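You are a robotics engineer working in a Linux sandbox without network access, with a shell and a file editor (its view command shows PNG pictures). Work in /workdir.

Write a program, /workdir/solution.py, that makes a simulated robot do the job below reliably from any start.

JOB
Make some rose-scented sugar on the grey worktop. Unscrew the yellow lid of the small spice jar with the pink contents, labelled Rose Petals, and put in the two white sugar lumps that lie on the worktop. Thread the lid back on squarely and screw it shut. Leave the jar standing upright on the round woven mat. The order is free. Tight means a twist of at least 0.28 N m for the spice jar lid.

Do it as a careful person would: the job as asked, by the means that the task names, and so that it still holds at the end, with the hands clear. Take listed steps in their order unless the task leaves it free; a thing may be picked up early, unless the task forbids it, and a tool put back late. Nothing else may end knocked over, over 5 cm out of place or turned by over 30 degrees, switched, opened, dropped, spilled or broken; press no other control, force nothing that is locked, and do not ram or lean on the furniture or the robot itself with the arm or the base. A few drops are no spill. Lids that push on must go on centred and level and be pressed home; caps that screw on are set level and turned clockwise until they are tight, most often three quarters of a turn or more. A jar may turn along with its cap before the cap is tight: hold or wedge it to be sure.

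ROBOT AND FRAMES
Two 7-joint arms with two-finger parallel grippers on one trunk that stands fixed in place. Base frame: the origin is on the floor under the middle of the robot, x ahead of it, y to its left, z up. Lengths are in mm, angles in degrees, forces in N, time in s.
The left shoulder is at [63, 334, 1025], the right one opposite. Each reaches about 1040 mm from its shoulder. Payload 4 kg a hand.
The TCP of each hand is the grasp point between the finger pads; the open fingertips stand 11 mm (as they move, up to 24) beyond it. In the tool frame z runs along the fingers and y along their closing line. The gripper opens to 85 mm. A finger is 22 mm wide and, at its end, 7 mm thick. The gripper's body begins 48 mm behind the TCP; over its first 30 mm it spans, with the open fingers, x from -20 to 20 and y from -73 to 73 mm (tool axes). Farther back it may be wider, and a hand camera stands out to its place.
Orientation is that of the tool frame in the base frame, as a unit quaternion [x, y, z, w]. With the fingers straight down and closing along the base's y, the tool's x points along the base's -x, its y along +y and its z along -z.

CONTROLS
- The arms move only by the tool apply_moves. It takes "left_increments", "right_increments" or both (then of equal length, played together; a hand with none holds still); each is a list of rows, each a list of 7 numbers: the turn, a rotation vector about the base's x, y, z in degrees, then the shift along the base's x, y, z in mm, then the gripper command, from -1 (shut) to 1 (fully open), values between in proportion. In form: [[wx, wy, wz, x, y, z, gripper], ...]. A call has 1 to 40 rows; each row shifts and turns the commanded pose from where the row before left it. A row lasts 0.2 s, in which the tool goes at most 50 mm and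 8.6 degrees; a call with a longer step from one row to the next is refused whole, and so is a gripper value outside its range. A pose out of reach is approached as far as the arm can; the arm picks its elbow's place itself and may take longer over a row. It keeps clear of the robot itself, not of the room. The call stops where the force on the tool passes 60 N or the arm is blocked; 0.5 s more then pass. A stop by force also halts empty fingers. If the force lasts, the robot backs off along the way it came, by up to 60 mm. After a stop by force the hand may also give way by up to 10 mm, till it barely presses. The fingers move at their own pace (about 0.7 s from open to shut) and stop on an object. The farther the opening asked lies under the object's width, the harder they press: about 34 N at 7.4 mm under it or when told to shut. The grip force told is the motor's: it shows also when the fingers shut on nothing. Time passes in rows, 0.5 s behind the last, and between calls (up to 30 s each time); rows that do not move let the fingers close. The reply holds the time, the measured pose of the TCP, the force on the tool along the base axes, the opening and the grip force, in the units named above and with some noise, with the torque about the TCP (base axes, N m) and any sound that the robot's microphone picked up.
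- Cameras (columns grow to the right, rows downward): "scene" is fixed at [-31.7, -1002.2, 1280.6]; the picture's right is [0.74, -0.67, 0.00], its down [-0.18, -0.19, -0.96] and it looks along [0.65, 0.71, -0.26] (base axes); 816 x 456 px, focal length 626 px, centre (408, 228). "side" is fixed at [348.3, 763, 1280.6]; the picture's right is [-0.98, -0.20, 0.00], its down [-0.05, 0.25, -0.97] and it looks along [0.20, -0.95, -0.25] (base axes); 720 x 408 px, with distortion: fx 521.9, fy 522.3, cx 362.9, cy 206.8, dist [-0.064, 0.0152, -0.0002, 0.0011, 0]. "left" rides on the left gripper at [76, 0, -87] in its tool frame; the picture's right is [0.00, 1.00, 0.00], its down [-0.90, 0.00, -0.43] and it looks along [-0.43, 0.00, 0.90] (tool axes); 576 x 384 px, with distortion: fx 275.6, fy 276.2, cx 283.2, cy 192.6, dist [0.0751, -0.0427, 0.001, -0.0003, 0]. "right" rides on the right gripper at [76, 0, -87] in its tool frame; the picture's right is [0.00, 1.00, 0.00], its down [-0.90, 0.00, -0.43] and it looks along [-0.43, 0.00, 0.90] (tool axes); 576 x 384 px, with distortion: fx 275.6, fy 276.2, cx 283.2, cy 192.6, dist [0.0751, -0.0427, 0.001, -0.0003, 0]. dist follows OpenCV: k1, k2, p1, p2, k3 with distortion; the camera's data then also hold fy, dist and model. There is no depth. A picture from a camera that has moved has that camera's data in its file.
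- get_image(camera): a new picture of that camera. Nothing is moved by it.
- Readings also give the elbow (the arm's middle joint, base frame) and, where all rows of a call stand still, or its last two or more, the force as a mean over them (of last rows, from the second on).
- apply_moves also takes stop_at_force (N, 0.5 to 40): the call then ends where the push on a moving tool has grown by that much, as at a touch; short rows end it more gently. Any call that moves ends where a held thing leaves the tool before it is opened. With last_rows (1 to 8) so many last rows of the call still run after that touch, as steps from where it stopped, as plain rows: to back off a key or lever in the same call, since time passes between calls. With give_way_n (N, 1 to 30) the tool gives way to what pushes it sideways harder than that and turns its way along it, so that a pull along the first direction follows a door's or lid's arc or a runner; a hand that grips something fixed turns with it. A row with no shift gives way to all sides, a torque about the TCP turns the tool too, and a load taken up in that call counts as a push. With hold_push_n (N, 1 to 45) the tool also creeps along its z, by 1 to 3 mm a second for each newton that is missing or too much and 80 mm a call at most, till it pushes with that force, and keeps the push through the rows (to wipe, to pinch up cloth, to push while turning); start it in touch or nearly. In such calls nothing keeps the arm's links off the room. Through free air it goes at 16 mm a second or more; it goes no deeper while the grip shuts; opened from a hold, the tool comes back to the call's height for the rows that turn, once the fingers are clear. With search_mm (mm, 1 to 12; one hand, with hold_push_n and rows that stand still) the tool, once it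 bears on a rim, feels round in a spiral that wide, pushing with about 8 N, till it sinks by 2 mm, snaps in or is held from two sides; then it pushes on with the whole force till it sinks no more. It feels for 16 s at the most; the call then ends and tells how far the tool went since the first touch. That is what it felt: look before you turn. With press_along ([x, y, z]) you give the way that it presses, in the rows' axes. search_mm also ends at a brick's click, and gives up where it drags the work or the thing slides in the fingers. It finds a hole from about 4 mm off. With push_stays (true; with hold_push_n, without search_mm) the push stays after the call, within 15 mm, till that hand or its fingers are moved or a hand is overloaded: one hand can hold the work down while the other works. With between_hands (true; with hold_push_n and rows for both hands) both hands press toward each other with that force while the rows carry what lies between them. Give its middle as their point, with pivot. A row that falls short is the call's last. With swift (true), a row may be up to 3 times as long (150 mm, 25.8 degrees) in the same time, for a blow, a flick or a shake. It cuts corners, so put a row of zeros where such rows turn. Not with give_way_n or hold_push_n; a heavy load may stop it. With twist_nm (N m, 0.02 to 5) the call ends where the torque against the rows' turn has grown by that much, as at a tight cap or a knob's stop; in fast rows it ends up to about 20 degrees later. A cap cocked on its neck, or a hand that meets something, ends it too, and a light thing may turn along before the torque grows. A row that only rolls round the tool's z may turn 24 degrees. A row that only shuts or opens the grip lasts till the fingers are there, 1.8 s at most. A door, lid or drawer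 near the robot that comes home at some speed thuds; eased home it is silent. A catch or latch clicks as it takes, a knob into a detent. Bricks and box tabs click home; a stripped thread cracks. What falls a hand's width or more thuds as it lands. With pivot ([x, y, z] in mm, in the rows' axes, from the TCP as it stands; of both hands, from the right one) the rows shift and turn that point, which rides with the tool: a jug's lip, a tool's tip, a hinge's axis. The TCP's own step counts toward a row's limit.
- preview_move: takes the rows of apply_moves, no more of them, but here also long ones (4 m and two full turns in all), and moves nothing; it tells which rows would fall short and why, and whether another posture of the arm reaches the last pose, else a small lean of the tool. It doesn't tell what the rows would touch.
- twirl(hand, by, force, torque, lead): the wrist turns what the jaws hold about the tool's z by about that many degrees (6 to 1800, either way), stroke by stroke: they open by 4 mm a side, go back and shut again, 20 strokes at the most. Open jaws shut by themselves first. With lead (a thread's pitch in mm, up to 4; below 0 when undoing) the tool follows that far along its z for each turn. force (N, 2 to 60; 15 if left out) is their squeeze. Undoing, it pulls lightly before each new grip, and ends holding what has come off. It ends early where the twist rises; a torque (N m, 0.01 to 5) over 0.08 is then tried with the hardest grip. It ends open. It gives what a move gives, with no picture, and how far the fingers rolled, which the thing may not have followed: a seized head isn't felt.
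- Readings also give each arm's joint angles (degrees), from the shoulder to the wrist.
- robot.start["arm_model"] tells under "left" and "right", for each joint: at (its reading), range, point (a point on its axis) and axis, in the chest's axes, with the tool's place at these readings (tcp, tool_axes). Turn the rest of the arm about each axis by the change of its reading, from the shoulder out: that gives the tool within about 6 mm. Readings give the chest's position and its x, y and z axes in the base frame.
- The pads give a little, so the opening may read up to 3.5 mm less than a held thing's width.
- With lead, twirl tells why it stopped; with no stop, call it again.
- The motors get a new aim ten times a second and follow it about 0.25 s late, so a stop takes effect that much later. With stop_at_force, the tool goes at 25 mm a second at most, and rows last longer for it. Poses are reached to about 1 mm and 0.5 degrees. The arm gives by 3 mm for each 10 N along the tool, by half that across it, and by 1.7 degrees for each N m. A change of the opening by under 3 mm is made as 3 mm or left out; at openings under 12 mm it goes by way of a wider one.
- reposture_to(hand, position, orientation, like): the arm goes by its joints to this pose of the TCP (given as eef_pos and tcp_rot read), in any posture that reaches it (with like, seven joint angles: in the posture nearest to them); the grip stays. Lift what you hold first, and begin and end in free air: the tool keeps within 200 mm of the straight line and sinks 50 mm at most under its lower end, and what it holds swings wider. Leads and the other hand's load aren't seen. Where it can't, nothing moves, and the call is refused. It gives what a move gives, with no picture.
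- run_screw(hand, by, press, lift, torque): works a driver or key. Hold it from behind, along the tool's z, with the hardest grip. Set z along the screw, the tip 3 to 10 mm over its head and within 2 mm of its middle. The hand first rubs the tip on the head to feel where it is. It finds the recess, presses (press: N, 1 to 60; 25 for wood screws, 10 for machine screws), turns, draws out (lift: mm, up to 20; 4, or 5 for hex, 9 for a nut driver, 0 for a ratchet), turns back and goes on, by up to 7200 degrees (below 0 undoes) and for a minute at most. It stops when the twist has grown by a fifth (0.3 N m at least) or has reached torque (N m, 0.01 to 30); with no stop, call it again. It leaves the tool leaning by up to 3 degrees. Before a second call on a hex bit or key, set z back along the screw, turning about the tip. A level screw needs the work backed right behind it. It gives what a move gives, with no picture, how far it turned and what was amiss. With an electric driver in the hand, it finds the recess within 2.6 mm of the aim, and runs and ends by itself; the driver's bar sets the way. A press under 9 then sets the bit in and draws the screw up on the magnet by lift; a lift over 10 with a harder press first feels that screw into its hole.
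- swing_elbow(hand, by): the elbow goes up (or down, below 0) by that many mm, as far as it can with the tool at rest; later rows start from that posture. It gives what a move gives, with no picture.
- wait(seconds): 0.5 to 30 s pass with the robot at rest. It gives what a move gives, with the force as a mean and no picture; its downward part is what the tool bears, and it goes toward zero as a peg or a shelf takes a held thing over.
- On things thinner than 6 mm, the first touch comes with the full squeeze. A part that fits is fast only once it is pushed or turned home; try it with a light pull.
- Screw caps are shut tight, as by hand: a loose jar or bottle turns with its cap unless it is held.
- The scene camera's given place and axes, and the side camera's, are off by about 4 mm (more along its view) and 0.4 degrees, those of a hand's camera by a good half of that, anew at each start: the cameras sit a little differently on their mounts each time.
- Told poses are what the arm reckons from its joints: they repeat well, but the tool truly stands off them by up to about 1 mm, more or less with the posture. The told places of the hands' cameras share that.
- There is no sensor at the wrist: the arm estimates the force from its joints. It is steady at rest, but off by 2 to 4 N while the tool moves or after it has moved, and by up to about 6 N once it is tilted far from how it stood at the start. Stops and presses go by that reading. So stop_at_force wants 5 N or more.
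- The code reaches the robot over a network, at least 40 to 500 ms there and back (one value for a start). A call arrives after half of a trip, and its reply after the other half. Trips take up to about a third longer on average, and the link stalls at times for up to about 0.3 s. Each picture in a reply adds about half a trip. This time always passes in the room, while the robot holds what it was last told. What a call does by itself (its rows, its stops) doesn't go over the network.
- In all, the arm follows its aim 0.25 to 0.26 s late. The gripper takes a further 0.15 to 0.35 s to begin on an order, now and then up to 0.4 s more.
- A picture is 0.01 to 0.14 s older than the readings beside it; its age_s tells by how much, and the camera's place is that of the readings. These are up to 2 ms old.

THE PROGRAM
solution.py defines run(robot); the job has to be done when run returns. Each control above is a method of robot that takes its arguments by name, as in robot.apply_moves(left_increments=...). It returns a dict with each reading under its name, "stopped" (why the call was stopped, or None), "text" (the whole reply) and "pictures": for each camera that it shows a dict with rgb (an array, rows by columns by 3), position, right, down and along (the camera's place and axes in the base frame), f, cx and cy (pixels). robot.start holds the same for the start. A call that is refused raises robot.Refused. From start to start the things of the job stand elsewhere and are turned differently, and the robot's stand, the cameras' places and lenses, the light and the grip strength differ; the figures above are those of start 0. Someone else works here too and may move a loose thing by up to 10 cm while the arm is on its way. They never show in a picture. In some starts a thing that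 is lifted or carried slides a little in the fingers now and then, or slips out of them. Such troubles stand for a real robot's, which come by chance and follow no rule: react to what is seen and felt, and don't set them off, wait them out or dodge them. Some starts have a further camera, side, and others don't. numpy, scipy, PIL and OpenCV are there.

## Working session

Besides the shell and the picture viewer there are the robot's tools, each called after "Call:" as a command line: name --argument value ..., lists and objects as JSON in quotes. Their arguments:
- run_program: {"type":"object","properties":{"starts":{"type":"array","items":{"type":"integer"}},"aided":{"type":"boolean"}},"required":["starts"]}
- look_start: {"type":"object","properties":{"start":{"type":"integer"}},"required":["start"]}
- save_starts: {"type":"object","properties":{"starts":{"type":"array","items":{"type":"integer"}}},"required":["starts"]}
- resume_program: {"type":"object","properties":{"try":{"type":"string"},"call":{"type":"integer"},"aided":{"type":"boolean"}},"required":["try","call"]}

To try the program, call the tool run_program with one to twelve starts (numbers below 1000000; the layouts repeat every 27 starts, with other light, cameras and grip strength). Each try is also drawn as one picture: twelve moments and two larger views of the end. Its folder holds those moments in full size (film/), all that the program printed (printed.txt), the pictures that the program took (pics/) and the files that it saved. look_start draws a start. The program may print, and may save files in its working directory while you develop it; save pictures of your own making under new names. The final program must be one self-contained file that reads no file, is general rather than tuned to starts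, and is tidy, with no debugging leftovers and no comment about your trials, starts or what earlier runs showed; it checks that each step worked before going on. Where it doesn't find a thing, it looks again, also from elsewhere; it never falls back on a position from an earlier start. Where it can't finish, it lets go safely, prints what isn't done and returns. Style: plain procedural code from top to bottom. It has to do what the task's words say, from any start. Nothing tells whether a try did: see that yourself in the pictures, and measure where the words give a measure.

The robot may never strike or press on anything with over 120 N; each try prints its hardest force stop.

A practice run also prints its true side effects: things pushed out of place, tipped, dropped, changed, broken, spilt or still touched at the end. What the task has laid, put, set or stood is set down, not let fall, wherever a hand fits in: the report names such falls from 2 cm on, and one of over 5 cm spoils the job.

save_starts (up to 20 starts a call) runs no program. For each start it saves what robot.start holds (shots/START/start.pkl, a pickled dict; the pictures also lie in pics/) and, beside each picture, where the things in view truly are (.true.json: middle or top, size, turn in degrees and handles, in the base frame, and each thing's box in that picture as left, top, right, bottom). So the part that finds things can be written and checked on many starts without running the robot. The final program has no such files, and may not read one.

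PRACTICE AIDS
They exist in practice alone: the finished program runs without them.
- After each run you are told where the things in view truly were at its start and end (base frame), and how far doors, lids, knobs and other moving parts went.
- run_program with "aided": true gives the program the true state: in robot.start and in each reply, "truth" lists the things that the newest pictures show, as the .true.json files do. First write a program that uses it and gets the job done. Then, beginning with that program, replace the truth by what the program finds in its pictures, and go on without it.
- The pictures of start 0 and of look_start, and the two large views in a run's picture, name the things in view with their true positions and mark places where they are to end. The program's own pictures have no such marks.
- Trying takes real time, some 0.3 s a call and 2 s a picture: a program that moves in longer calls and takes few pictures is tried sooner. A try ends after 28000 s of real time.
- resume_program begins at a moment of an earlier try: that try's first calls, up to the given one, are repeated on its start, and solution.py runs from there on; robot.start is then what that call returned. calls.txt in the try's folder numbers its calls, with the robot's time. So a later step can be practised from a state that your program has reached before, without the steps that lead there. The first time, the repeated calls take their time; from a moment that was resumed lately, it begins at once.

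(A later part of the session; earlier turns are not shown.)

Call:
run_program --starts '[1080,1081,1082,1083,1084,1085,1086,1087,1088,1089,1090,1091]'

```text
start 1080: the program ran to its end; ended at 330 s after 150 calls; force stops 0; side effects: none; picture: runs/017_start1080/film.png
truly, at the start (base frame, mm): spice jar middle [810.0, -601.0, 935.0], turned -163.0 degrees; woven table mat middle [530.0, -119.0, 894.0], turned 103.0 degrees; sugar lump middle [428.0, -522.0, 897.0], turned -101.0 degrees; sugar lump middle [725.0, 120.0, 897.0], turned 35.0 degrees; dishwasher start button middle [417.0, -190.0, 766.0], slid to -0.0 (shut 0.0, open 2.0); dishwasher program dial middle [408.0, 90.0, 772.0], turned to 0.0 degrees (shut 0.0, open 240.0)
truly, at the end (base frame, mm): spice jar middle [531.0, -115.0, 943.0], turned -119.0 degrees; woven table mat middle [531.0, -120.0, 894.0], turned 103.0 degrees; sugar lump middle [529.0, -121.0, 924.0], turned -58.0 degrees; sugar lump middle [530.0, -117.0, 909.0], turned 44.0 degrees; spice jar lid middle [890.0, -526.0, 976.0], turned -81.0 degrees; spice jar lid middle [880.0, -376.0, 976.0], turned -69.0 degrees; spice jar middle [890.0, -526.0, 935.0], turned -81.0 degrees; coffee grinder speed dial middle [839.0, -740.0, 986.0], turned to 0.0 degrees (shut 0.0, open 120.0); spice jar lid middle [531.0, -115.0, 984.0], turned 147.0 degrees; spice jar middle [880.0, -376.0, 935.0], turned -69.0 degrees; cutlery drawer middle [628.0, -443.0, 708.0], slid to 0.0 (shut 0.0, open 368.0)
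truly, parts that move: dishwasher start button slides from 0 (shut) to 2 (open) mm: -0 at the start, -0 to -0 on the way, -0 at the end; dishwasher program dial turns from 0 (shut) to 240 (open) degrees: 0 at the start, 0 to 0 on the way, 0 at the end; extractor switch turns from -8 (shut) to 8 (open) degrees: -8 at the start, -8 to -8 on the way, -8 at the end; coffee grinder speed dial turns from 0 (shut) to 120 (open) degrees: 0 at the start, 0 to 0 on the way, 0 at the end; air fryer temperature dial turns from 0 (shut) to 270 (open) degrees: 0 at the start, 0 to 0 on the way, 0 at the end; cutlery drawer slides from 0 (shut) to 368 (open) mm: 0 at the start, 0 to 0 on the way, 0 at the end; air fryer basket slides from 0 (shut) to 195 (open) mm: 0 at the start, 0 to 0 on the way, 0 at the end
The job is done.
t=330

start 1081: the program ran to its end; ended at 358 s after 148 calls; force stops 0; side effects: none; picture: runs/017_start1081/film.png
truly, at the start (base frame, mm): spice jar middle [782.0, -518.0, 935.0], turned -53.0 degrees; woven table mat middle [607.0, 84.0, 894.0], turned 96.0 degrees; sugar lump middle [643.0, -304.0, 897.0], turned 109.0 degrees; sugar lump middle [549.0, -123.0, 897.0], turned 89.0 degrees; dishwasher start button middle [467.0, -140.0, 766.0], slid to -0.0 (shut 0.0, open 2.0); dishwasher program dial middle [458.0, 140.0, 772.0], turned to 0.0 degrees (shut 0.0, open 240.0)
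truly, at the end (base frame, mm): spice jar middle [578.0, 90.0, 943.0], turned -5.0 degrees; woven table mat middle [608.0, 85.0, 894.0], turned 96.0 degrees; sugar lump middle [578.0, 90.0, 909.0], turned 125.0 degrees; sugar lump middle [583.0, 81.0, 924.0], turned 55.0 degrees; coffee grinder speed dial middle [889.0, -690.0, 986.0], turned to 0.0 degrees (shut 0.0, open 120.0); spice jar lid middle [940.0, -471.0, 976.0], turned -81.0 degrees; hanging mug middle [937.0, 559.0, 1317.0], turned -90.0 degrees; spice jar lid middle [578.0, 90.0, 984.0], turned -93.0 degrees
truly, parts that move: dishwasher start button slides from 0 (shut) to 2 (open) mm: -0 at the start, -0 to -0 on the way, -0 at the end; dishwasher program dial turns from 0 (shut) to 240 (open) degrees: 0 at the start, 0 to 0 on the way, 0 at the end; dishwasher power button slides from 0 (shut) to 2 (open) mm: -0 at the start, -0 to -0 on the way, -0 at the end; coffee grinder speed dial turns from 0 (shut) to 120 (open) degrees: 0 at the start, 0 to 0 on the way, 0 at the end; cutlery drawer slides from 0 (shut) to 368 (open) mm: 0 at the start, 0 to 0 on the way, 0 at the end; extractor switch turns from -8 (shut) to 8 (open) degrees: -8 at the start, -8 to -8 on the way, -8 at the end; air fryer temperature dial turns from 0 (shut) to 270 (open) degrees: 0 at the start, 0 to 0 on the way, 0 at the end; air fryer basket slides from 0 (shut) to 195 (open) mm: 0 at the start, 0 to 0 on the way, 0 at the end
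The job is done.
t=358

start 1082: the program ran to its end; ended at 314 s after 151 calls; force stops 0; side effects: none; picture: runs/017_start1082/film.png
truly, at the start (base frame, mm): spice jar middle [829.0, -362.0, 935.0], turned -161.0 degrees; woven table mat middle [592.0, -160.0, 894.0], turned -111.0 degrees; sugar lump middle [826.0, -261.0, 897.0], turned 174.0 degrees; sugar lump middle [648.0, 202.0, 897.0], turned 8.0 degrees; dishwasher program dial middle [408.0, 90.0, 772.0], turned to 0.0 degrees (shut 0.0, open 240.0); dishwasher power button middle [417.0, 150.0, 766.0], slid to -0.0 (shut 0.0, open 2.0)
truly, at the end (base frame, mm): spice jar middle [589.0, -154.0, 943.0], turned -147.0 degrees; woven table mat middle [593.0, -160.0, 894.0], turned -111.0 degrees; sugar lump middle [588.0, -154.0, 909.0], turned -168.0 degrees; sugar lump middle [588.0, -153.0, 924.0], turned -49.0 degrees; hanging mug middle [887.0, 509.0, 1317.0], turned -90.0 degrees; spice jar lid middle [589.0, -154.0, 984.0], turned 126.0 degrees; spice jar lid middle [943.0, -430.0, 976.0], turned -69.0 degrees; cutlery drawer middle [628.0, -443.0, 708.0], slid to 0.0 (shut 0.0, open 368.0); spice jar lid middle [953.0, -580.0, 976.0], turned -81.0 degrees
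truly, parts that move: dishwasher program dial turns from 0 (shut) to 240 (open) degrees: 0 at the start, 0 to 0 on the way, 0 at the end; dishwasher power button slides from 0 (shut) to 2 (open) mm: -0 at the start, -0 to -0 on the way, -0 at the end; extractor switch turns from -8 (shut) to 8 (open) degrees: -8 at the start, -8 to -8 on the way, -8 at the end; cutlery drawer slides from 0 (shut) to 368 (open) mm: 0 at the start, 0 to 0 on the way, 0 at the end; coffee grinder speed dial turns from 0 (shut) to 120 (open) degrees: 0 at the start, 0 to 0 on the way, 0 at the end
The job is done.
t=314

start 1083: the program ran to its end; ended at 343 s after 151 calls; force stops 0; side effects: none; picture: runs/017_start1083/film.png
truly, at the start (base frame, mm): spice jar middle [913.0, -533.0, 935.0], turned -36.0 degrees; woven table mat middle [601.0, 32.0, 894.0], turned 20.0 degrees; sugar lump middle [682.0, -345.0, 897.0], turned -143.0 degrees; sugar lump middle [711.0, 224.0, 897.0], turned -12.0 degrees; dishwasher program dial middle [408.0, 90.0, 772.0], turned to 0.0 degrees (shut 0.0, open 240.0); dishwasher power button middle [417.0, 150.0, 766.0], slid to -0.0 (shut 0.0, open 2.0)
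truly, at the end (base frame, mm): spice jar middle [571.0, 51.0, 943.0], turned 21.0 degrees; woven table mat middle [602.0, 32.0, 894.0], turned 20.0 degrees; sugar lump middle [569.0, 50.0, 909.0], turned -136.0 degrees; sugar lump middle [577.0, 59.0, 924.0], turned -38.0 degrees; hanging mug middle [887.0, 509.0, 1317.0], turned -90.0 degrees; spice jar lid middle [890.0, -383.0, 976.0], turned -81.0 degrees; coffee grinder speed dial middle [839.0, -740.0, 986.0], turned to 0.0 degrees (shut 0.0, open 120.0); hanging mug middle [887.0, 649.0, 1317.0], turned -90.0 degrees; spice jar middle [890.0, -383.0, 935.0], turned -81.0 degrees; cutlery drawer middle [628.0, -443.0, 708.0], slid to 0.0 (shut 0.0, open 368.0); coffee grinder middle [910.0, -740.0, 1045.0], turned -90.0 degrees
truly, parts that move: dishwasher program dial turns from 0 (shut) to 240 (open) degrees: 0 at the start, 0 to 0 on the way, 0 at the end; dishwasher power button slides from 0 (shut) to 2 (open) mm: -0 at the start, -0 to -0 on the way, -0 at the end; extractor switch turns from -8 (shut) to 8 (open) degrees: -8 at the start, -8 to -8 on the way, -8 at the end; dishwasher start button slides from 0 (shut) to 2 (open) mm: -0 at the start, -0 to -0 on the way, -0 at the end; coffee grinder speed dial turns from 0 (shut) to 120 (open) degrees: 0 at the start, 0 to 0 on the way, 0 at the end; cutlery drawer slides from 0 (shut) to 368 (open) mm: 0 at the start, 0 to 0 on the way, 0 at the end
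The job is done.
t=343

start 1084: the program ran to its end; ended at 341 s after 148 calls; force stops 0; side effects: none; picture: runs/017_start1084/film.png
truly, at the start (base frame, mm): spice jar middle [973.0, -412.0, 935.0], turned 178.0 degrees; woven table mat middle [625.0, -230.0, 894.0], turned -90.0 degrees; sugar lump middle [431.0, -220.0, 897.0], turned 164.0 degrees; sugar lump middle [615.0, 106.0, 897.0], turned 175.0 degrees; dishwasher program dial middle [408.0, 40.0, 772.0], turned to 0.0 degrees (shut 0.0, open 240.0); dishwasher power button middle [417.0, 100.0, 766.0], slid to -0.0 (shut 0.0, open 2.0); dishwasher start button middle [417.0, -240.0, 766.0], slid to -0.0 (shut 0.0, open 2.0)
truly, at the end (base frame, mm): spice jar middle [621.0, -227.0, 943.0], turned -169.0 degrees; woven table mat middle [628.0, -228.0, 894.0], turned -90.0 degrees; sugar lump middle [623.0, -230.0, 924.0], turned -175.0 degrees; sugar lump middle [621.0, -228.0, 909.0], turned -169.0 degrees; spice jar lid middle [815.0, -480.0, 976.0], turned -69.0 degrees; spice jar lid middle [621.0, -227.0, 984.0], turned 101.0 degrees; spice jar middle [815.0, -480.0, 935.0], turned -69.0 degrees; spice jar lid middle [825.0, -630.0, 976.0], turned -81.0 degrees; spice jar middle [825.0, -630.0, 935.0], turned -81.0 degrees; hanging mug middle [887.0, 459.0, 1317.0], turned -90.0 degrees; hanging mug middle [887.0, 599.0, 1317.0], turned -90.0 degrees; cutlery drawer middle [628.0, -493.0, 708.0], slid to 0.0 (shut 0.0, open 368.0); coffee grinder speed dial middle [839.0, -790.0, 986.0], turned to 0.0 degrees (shut 0.0, open 120.0)
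truly, parts that move: dishwasher program dial turns from 0 (shut) to 240 (open) degrees: 0 at the start, 0 to 0 on the way, 0 at the end; dishwasher power button slides from 0 (shut) to 2 (open) mm: -0 at the start, -0 to -0 on the way, -0 at the end; dishwasher start button slides from 0 (shut) to 2 (open) mm: -0 at the start, -0 to -0 on the way, -0 at the end; extractor switch turns from -8 (shut) to 8 (open) degrees: -8 at the start, -8 to -8 on the way, -8 at the end; coffee grinder speed dial turns from 0 (shut) to 120 (open) degrees: 0 at the start, 0 to 0 on the way, 0 at the end; cutlery drawer slides from 0 (shut) to 368 (open) mm: 0 at the start, 0 to 0 on the way, 0 at the end
The job is done.
t=341

start 1085: the program ran to its end; ended at 404 s after 196 calls; force stops 0; side effects: none; picture: runs/017_start1085/film.png
truly, at the start (base frame, mm): spice jar middle [709.0, -457.0, 935.0], turned -29.0 degrees; woven table mat middle [731.0, -18.0, 894.0], turned 117.0 degrees; sugar lump middle [448.0, -374.0, 897.0], turned -13.0 degrees; sugar lump middle [470.0, 125.0, 897.0], turned 63.0 degrees; dishwasher program dial middle [408.0, 90.0, 772.0], turned to 0.0 degrees (shut 0.0, open 240.0); dishwasher start button middle [417.0, -190.0, 766.0], slid to -0.0 (shut 0.0, open 2.0); dishwasher power button middle [417.0, 150.0, 766.0], slid to -0.0 (shut 0.0, open 2.0)
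truly, at the end (base frame, mm): spice jar middle [730.0, -20.0, 943.0], turned 14.0 degrees; woven table mat middle [731.0, -18.0, 894.0], turned 117.0 degrees; sugar lump middle [734.0, -21.0, 924.0], turned 23.0 degrees; sugar lump middle [729.0, -20.0, 909.0], turned 25.0 degrees; hanging mug middle [887.0, 509.0, 1317.0], turned -90.0 degrees; coffee grinder speed dial middle [839.0, -740.0, 986.0], turned to 0.0 degrees (shut 0.0, open 120.0); hanging mug middle [887.0, 649.0, 1317.0], turned -90.0 degrees; cutlery drawer middle [628.0, -443.0, 708.0], slid to 0.0 (shut 0.0, open 368.0); coffee grinder middle [910.0, -740.0, 1045.0], turned -90.0 degrees
truly, parts that move: dishwasher program dial turns from 0 (shut) to 240 (open) degrees: 0 at the start, 0 to 0 on the way, 0 at the end; dishwasher start button slides from 0 (shut) to 2 (open) mm: -0 at the start, -0 to -0 on the way, -0 at the end; dishwasher power button slides from 0 (shut) to 2 (open) mm: -0 at the start, -0 to -0 on the way, -0 at the end; extractor switch turns from -8 (shut) to 8 (open) degrees: -8 at the start, -8 to -8 on the way, -8 at the end; coffee grinder speed dial turns from 0 (shut) to 120 (open) degrees: 0 at the start, 0 to 0 on the way, 0 at the end; cutlery drawer slides from 0 (shut) to 368 (open) mm: 0 at the start, 0 to 0 on the way, 0 at the end; serving tool drawer slides from 0 (shut) to 368 (open) mm: 0 at the start, 0 to 0 on the way, 0 at the end
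The job is done.
t=404

start 1086: the program ran to its end; ended at 357 s after 147 calls; force stops 0; side effects: none; picture: runs/017_start1086/film.png
truly, at the start (base frame, mm): spice jar middle [680.0, -383.0, 935.0], turned 67.0 degrees; woven table mat middle [619.0, -180.0, 894.0], turned -90.0 degrees; sugar lump middle [465.0, -221.0, 897.0], turned 122.0 degrees; sugar lump middle [567.0, 46.0, 897.0], turned -113.0 degrees; spice jar lid middle [680.0, -383.0, 976.0], turned 67.0 degrees; dishwasher program dial middle [408.0, 90.0, 772.0], turned to 0.0 degrees (shut 0.0, open 240.0); dishwasher power button middle [417.0, 150.0, 766.0], slid to -0.0 (shut 0.0, open 2.0); dishwasher start button middle [417.0, -190.0, 766.0], slid to -0.0 (shut 0.0, open 2.0)
truly, at the end (base frame, mm): spice jar middle [609.0, -179.0, 943.0], turned 92.0 degrees; woven table mat middle [621.0, -182.0, 894.0], turned -90.0 degrees; sugar lump middle [606.0, -184.0, 909.0], turned 114.0 degrees; sugar lump middle [607.0, -181.0, 924.0], turned -164.0 degrees; spice jar lid middle [809.0, -430.0, 976.0], turned -69.0 degrees; spice jar lid middle [819.0, -580.0, 976.0], turned -81.0 degrees; spice jar middle [809.0, -430.0, 935.0], turned -69.0 degrees; spice jar middle [819.0, -580.0, 935.0], turned -81.0 degrees; spice jar lid middle [609.0, -179.0, 984.0], turned -4.0 degrees; hanging mug middle [887.0, 509.0, 1317.0], turned -90.0 degrees; coffee grinder speed dial middle [839.0, -740.0, 986.0], turned to 0.0 degrees (shut 0.0, open 120.0); coffee grinder middle [910.0, -740.0, 1045.0], turned -90.0 degrees
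truly, parts that move: dishwasher program dial turns from 0 (shut) to 240 (open) degrees: 0 at the start, 0 to 0 on the way, 0 at the end; dishwasher power button slides from 0 (shut) to 2 (open) mm: -0 at the start, -0 to -0 on the way, -0 at the end; dishwasher start button slides from 0 (shut) to 2 (open) mm: -0 at the start, -0 to -0 on the way, -0 at the end; extractor switch turns from -8 (shut) to 8 (open) degrees: -8 at the start, -8 to -8 on the way, -8 at the end; coffee grinder speed dial turns from 0 (shut) to 120 (open) degrees: 0 at the start, 0 to 0 on the way, 0 at the end
The job is done.
t=357

start 1087: the program ran to its end; ended at 325 s after 148 calls; force stops 0; side effects: none; picture: runs/017_start1087/film.png
truly, at the start (base frame, mm): spice jar middle [774.0, -661.0, 935.0], turned 155.0 degrees; woven table mat middle [691.0, -193.0, 894.0], turned 172.0 degrees; sugar lump middle [766.0, -343.0, 897.0], turned 168.0 degrees; sugar lump middle [643.0, 182.0, 897.0], turned 106.0 degrees; dishwasher start button middle [417.0, -190.0, 766.0], slid to -0.0 (shut 0.0, open 2.0); dishwasher program dial middle [408.0, 90.0, 772.0], turned to 0.0 degrees (shut 0.0, open 240.0)
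truly, at the end (base frame, mm): spice jar middle [658.0, -203.0, 943.0], turned -175.0 degrees; woven table mat middle [695.0, -192.0, 894.0], turned 172.0 degrees; sugar lump middle [658.0, -198.0, 909.0], turned -168.0 degrees; sugar lump middle [658.0, -194.0, 924.0], turned 94.0 degrees; spice jar lid middle [658.0, -203.0, 984.0], turned 99.0 degrees; coffee grinder speed dial middle [839.0, -740.0, 986.0], turned to 0.0 degrees (shut 0.0, open 120.0); cutlery drawer middle [628.0, -443.0, 708.0], slid to 0.0 (shut 0.0, open 368.0); spice jar lid middle [951.0, -430.0, 976.0], turned -69.0 degrees; coffee grinder middle [910.0, -740.0, 1045.0], turned -90.0 degrees
truly, parts that move: dishwasher start button slides from 0 (shut) to 2 (open) mm: -0 at the start, -0 to -0 on the way, -0 at the end; dishwasher program dial turns from 0 (shut) to 240 (open) degrees: 0 at the start, 0 to 0 on the way, 0 at the end; extractor switch turns from -8 (shut) to 8 (open) degrees: -8 at the start, -8 to -8 on the way, -8 at the end; coffee grinder speed dial turns from 0 (shut) to 120 (open) degrees: 0 at the start, 0 to 0 on the way, 0 at the end; air fryer temperature dial turns from 0 (shut) to 270 (open) degrees: 0 at the start, 0 to 0 on the way, 0 at the end; air fryer basket slides from 0 (shut) to 195 (open) mm: 0 at the start, 0 to 0 on the way, 0 at the end; air fryer timer dial turns from 0 (shut) to 270 (open) degrees: 0 at the start, 0 to 0 on the way, 0 at the end; cutlery drawer slides from 0 (shut) to 368 (open) mm: 0 at the start, 0 to 0 on the way, 0 at the end
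The job is done.
t=325

start 1088: the program ran to its end; ended at 381 s after 150 calls; force stops 0; side effects: none; picture: runs/017_start1088/film.png
truly, at the start (base frame, mm): spice jar middle [803.0, -618.0, 935.0], turned -72.0 degrees; woven table mat middle [551.0, 11.0, 894.0], turned 89.0 degrees; sugar lump middle [741.0, -289.0, 897.0], turned 154.0 degrees; sugar lump middle [755.0, 105.0, 897.0], turned -169.0 degrees; dishwasher program dial middle [458.0, 40.0, 772.0], turned to 0.0 degrees (shut 0.0, open 240.0); dishwasher power button middle [467.0, 100.0, 766.0], slid to -0.0 (shut 0.0, open 2.0)
truly, at the end (base frame, mm): spice jar middle [569.0, 39.0, 943.0], turned -10.0 degrees; woven table mat middle [552.0, 11.0, 894.0], turned 89.0 degrees; sugar lump middle [567.0, 39.0, 909.0], turned -151.0 degrees; sugar lump middle [567.0, 45.0, 924.0], turned 157.0 degrees; spice jar lid middle [940.0, -466.0, 976.0], turned -81.0 degrees; hanging mug middle [937.0, 599.0, 1317.0], turned -90.0 degrees
truly, parts that move: dishwasher program dial turns from 0 (shut) to 240 (open) degrees: 0 at the start, 0 to 0 on the way, 0 at the end; dishwasher power button slides from 0 (shut) to 2 (open) mm: -0 at the start, -0 to -0 on the way, -0 at the end; dishwasher start button slides from 0 (shut) to 2 (open) mm: -0 at the start, -0 to -0 on the way, -0 at the end; coffee grinder speed dial turns from 0 (shut) to 120 (open) degrees: 0 at the start, 0 to 0 on the way, 0 at the end; extractor switch turns from -8 (shut) to 8 (open) degrees: -8 at the start, -8 to -8 on the way, -8 at the end; cutlery drawer slides from 0 (shut) to 368 (open) mm: 0 at the start, 0 to 0 on the way, 0 at the end; air fryer temperature dial turns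 from 0 (shut) to 270 (open) degrees: 0 at the start, 0 to 0 on the way, 0 at the end; air fryer basket slides from 0 (shut) to 195 (open) mm: 0 at the start, 0 to 0 on the way, 0 at the end
The job is done.
t=381

start 1089: the program ran to its end; ended at 388 s after 157 calls; force stops 0; side effects: none; picture: runs/017_start1089/film.png
truly, at the start (base frame, mm): spice jar middle [941.0, -538.0, 935.0], turned 162.0 degrees; woven table mat middle [627.0, 29.0, 894.0], turned 13.0 degrees; sugar lump middle [575.0, -134.0, 897.0], turned -118.0 degrees; sugar lump middle [620.0, 225.0, 897.0], turned 176.0 degrees; dishwasher program dial middle [408.0, 90.0, 772.0], turned to 0.0 degrees (shut 0.0, open 240.0); dishwasher start button middle [417.0, -190.0, 766.0], slid to -0.0 (shut 0.0, open 2.0); dishwasher power button middle [417.0, 150.0, 766.0], slid to -0.0 (shut 0.0, open 2.0)
truly, at the end (base frame, mm): spice jar middle [597.0, 49.0, 943.0], turned -159.0 degrees; woven table mat middle [628.0, 29.0, 894.0], turned 13.0 degrees; sugar lump middle [594.0, 50.0, 909.0], turned -125.0 degrees; sugar lump middle [589.0, 42.0, 924.0], turned 139.0 degrees; hanging mug middle [887.0, 509.0, 1317.0], turned -90.0 degrees; spice jar lid middle [890.0, -395.0, 976.0], turned -81.0 degrees; coffee grinder speed dial middle [839.0, -740.0, 986.0], turned to 0.0 degrees (shut 0.0, open 120.0); hanging mug middle [887.0, 649.0, 1317.0], turned -90.0 degrees; spice jar middle [890.0, -395.0, 935.0], turned -81.0 degrees; coffee grinder middle [910.0, -740.0, 1045.0], turned -90.0 degrees
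truly, parts that move: dishwasher program dial turns from 0 (shut) to 240 (open) degrees: 0 at the start, 0 to 0 on the way, 0 at the end; dishwasher start button slides from 0 (shut) to 2 (open) mm: -0 at the start, -0 to -0 on the way, -0 at the end; dishwasher power button slides from 0 (shut) to 2 (open) mm: -0 at the start, -0 to -0 on the way, -0 at the end; extractor switch turns from -8 (shut) to 8 (open) degrees: -8 at the start, -8 to -8 on the way, -8 at the end; coffee grinder speed dial turns from 0 (shut) to 120 (open) degrees: 0 at the start, 0 to 0 on the way, 0 at the end; cutlery drawer slides from 0 (shut) to 368 (open) mm: 0 at the start, 0 to 0 on the way, 0 at the end
The job is done.
t=388

start 1090: the program ran to its end; ended at 412 s after 180 calls; force stops 0; side effects: none; picture: runs/017_start1090/film.png
truly, at the start (base frame, mm): spice jar middle [919.0, 184.0, 935.0], turned 134.0 degrees; woven table mat middle [593.0, 480.0, 894.0], turned -45.0 degrees; sugar lump middle [644.0, 292.0, 897.0], turned -27.0 degrees; sugar lump middle [413.0, 423.0, 897.0], turned -66.0 degrees; dishwasher start button middle [429.0, 302.0, 766.0], slid to -0.0 (shut 0.0, open 2.0); dishwasher program dial middle [225.0, 493.0, 772.0], turned to 0.0 degrees (shut 0.0, open 240.0)
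truly, at the end (base frame, mm): spice jar middle [574.0, 455.0, 943.0], turned 162.0 degrees; woven table mat middle [596.0, 479.0, 894.0], turned -45.0 degrees; sugar lump middle [569.0, 460.0, 924.0], turned 11.0 degrees; sugar lump middle [574.0, 454.0, 909.0], turned -78.0 degrees; spice jar lid middle [574.0, 455.0, 984.0], turned 77.0 degrees; tissue box middle [756.0, 614.0, 926.0], turned -40.0 degrees
truly, parts that move: dishwasher start button slides from 0 (shut) to 2 (open) mm: -0 at the start, -0 to -0 on the way, -0 at the end; dishwasher program dial turns from 0 (shut) to 240 (open) degrees: 0 at the start, 0 to 0 on the way, 0 at the end; extractor switch turns from -8 (shut) to 8 (open) degrees: -8 at the start, -8 to -8 on the way, -8 at the end; coffee grinder speed dial turns from 0 (shut) to 120 (open) degrees: 0 at the start, 0 to 0 on the way, 0 at the end; cutlery drawer slides from 0 (shut) to 368 (open) mm: 0 at the start, 0 to 0 on the way, 0 at the end
The job is done.
t=412

start 1091: the program ran to its end; ended at 349 s after 163 calls; force stops 0; side effects: none; picture: runs/017_start1091/film.png
truly, at the start (base frame, mm): spice jar middle [699.0, -536.0, 935.0], turned -101.0 degrees; woven table mat middle [612.0, -162.0, 894.0], turned 92.0 degrees; sugar lump middle [432.0, -309.0, 897.0], turned -142.0 degrees; sugar lump middle [673.0, 85.0, 897.0], turned -16.0 degrees; dishwasher program dial middle [408.0, 90.0, 772.0], turned to 0.0 degrees (shut 0.0, open 240.0); dishwasher start button middle [417.0, -190.0, 766.0], slid to -0.0 (shut 0.0, open 2.0); dishwasher power button middle [417.0, 150.0, 766.0], slid to -0.0 (shut 0.0, open 2.0); spice jar lid middle [699.0, -536.0, 976.0], turned -101.0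 degrees
truly, at the end (base frame, mm): spice jar middle [605.0, -163.0, 943.0], turned -61.0 degrees; woven table mat middle [614.0, -160.0, 894.0], turned 93.0 degrees; sugar lump middle [611.0, -170.0, 924.0], turned -146.0 degrees; sugar lump middle [603.0, -163.0, 909.0], turned -30.0 degrees; spice jar lid middle [605.0, -163.0, 984.0], turned -151.0 degrees; hanging mug middle [887.0, 509.0, 1317.0], turned -90.0 degrees; spice jar lid middle [890.0, -521.0, 976.0], turned -81.0 degrees; spice jar lid middle [880.0, -371.0, 976.0], turned -69.0 degrees; spice jar middle [890.0, -521.0, 935.0], turned -81.0 degrees; coffee grinder speed dial middle [839.0, -740.0, 986.0], turned to 0.0 degrees (shut 0.0, open 120.0); hanging mug middle [887.0, 649.0, 1317.0], turned -90.0 degrees; spice jar middle [880.0, -371.0, 935.0], turned -69.0 degrees; coffee grinder middle [910.0, -740.0, 1045.0], turned -90.0 degrees
truly, parts that move: dishwasher program dial turns from 0 (shut) to 240 (open) degrees: 0 at the start, 0 to 0 on the way, 0 at the end; dishwasher start button slides from 0 (shut) to 2 (open) mm: -0 at the start, -0 to -0 on the way, -0 at the end; dishwasher power button slides from 0 (shut) to 2 (open) mm: -0 at the start, -0 to -0 on the way, -0 at the end; extractor switch turns from -8 (shut) to 8 (open) degrees: -8 at the start, -8 to -8 on the way, -8 at the end; coffee grinder speed dial turns from 0 (shut) to 120 (open) degrees: 0 at the start, 0 to 0 on the way, 0 at the end; air fryer temperature dial turns from 0 (shut) to 270 (open) degrees: 0 at the start, 0 to 0 on the way, 0 at the end
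The job is done.
t=349
```

```bash
cd /workdir/dev; cp main.py main_v017.py; python ev.py 017 | cut -c1-330; for d in ../runs/017_*; do echo $(basename $d) $(grep twist_between $d/trace.txt | sed 's/.*= //' | tr '\n' ' ') '|' $(grep twirl $d/trace.txt | grep -o "'fingers rolled': [-0-9.]*" | sed 's/.*: //' | tr '\n' ' '); done
```

```text
017_start1080 survey carryR holdL gripR unscrewR layR pick dropL pick dropR survey readyR holdL gripR seatR screwR survey | The job is done. t=330 
017_start1081 survey carryR holdR gripL unscrewL layL pick dropR pick dropL survey readyL holdR gripL seatL !S screwL survey | The job is done. t=358 
017_start1082 survey carryR holdL gripR unscrewR layR pick dropR pick dropL survey readyR holdL gripR seatR !S [#125 t sank and bears again, or is held from ] screwR survey | The job is done. t=314 
017_start1083 survey carryR holdR gripL unscrewL layL pick dropR [#69 'thud'] pick dropL survey readyL holdR gripL seatL screwL survey | The job is done. t=343 
017_start1084 survey carryR holdL gripR unscrewR layR pick dropR pick dropR survey readyR holdL gripR seatR !S screwR survey | The job is done. t=341 
017_start1085 survey carryR holdL gripR unscrewR layR pick dropR [#70 'thud'] pick dropR survey readyR layR holdL gripR seatR !S screwR survey carryR survey | The job is done. t=404 
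017_start1086 survey carryR holdL gripR unscrewR layR pick dropR pick dropR survey readyR holdL gripR seatR screwR survey | The job is done. t=357 
017_start1087 survey carryR holdL gripR unscrewR layR pick dropR pick dropR survey readyR holdL gripR seatR !S screwR survey | The job is done. t=325 
017_start1088 survey carryR holdR gripL unscrewL layL pick dropR pick dropL survey readyL holdR gripL seatL !S screwL survey | The job is done. t=381 
017_start1089 survey carryR holdR gripL unscrewL layL pick dropL [#72 'thud'] pick dropL survey readyL holdR gripL seatL !S [#128 t sank and bears again, or is held from ] screwL survey | The job is done. t=388 
017_start1090 survey carryL holdR gripL unscrewL layL pick dropL [#68 'thud'] pick dropL survey readyL holdR gripL seatL F layL readyL holdR gripL seatL !S screwL survey | The job is done. t=412 
017_start1091 survey carryR [#19 ow 2 (right hand)': 'the held thing left] F carryR holdL gripR unscrewR layR pick dropL pick dropR survey readyR holdL gripR seatR !S screwR survey | The job is done. t=349 
017_start1080 0.14 0.81 | -370.0 264.0
017_start1081 0.07 0.61 | -350.0 245.0
017_start1082 0.11 0.56 | -360.0 260.0
017_start1083 -0.01 0.61 | -325.0 425.0
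017_start1084 0.14 0.70 | -360.0 259.0
017_start1085 -0.13 0.40 | -360.0 260.0
017_start1086 0.22 0.81 | -360.0 260.0
017_start1087 -0.23 0.28 | -350.0 260.0
017_start1088 -0.13 0.33 | -350.0 245.0
017_start1089 0.16 0.46 0.67 | -350.0 245.0
017_start1090 -0.10 0.42 | -370.0 254.0
017_start1091 0.03 0.75 | -360.0 260.0
```

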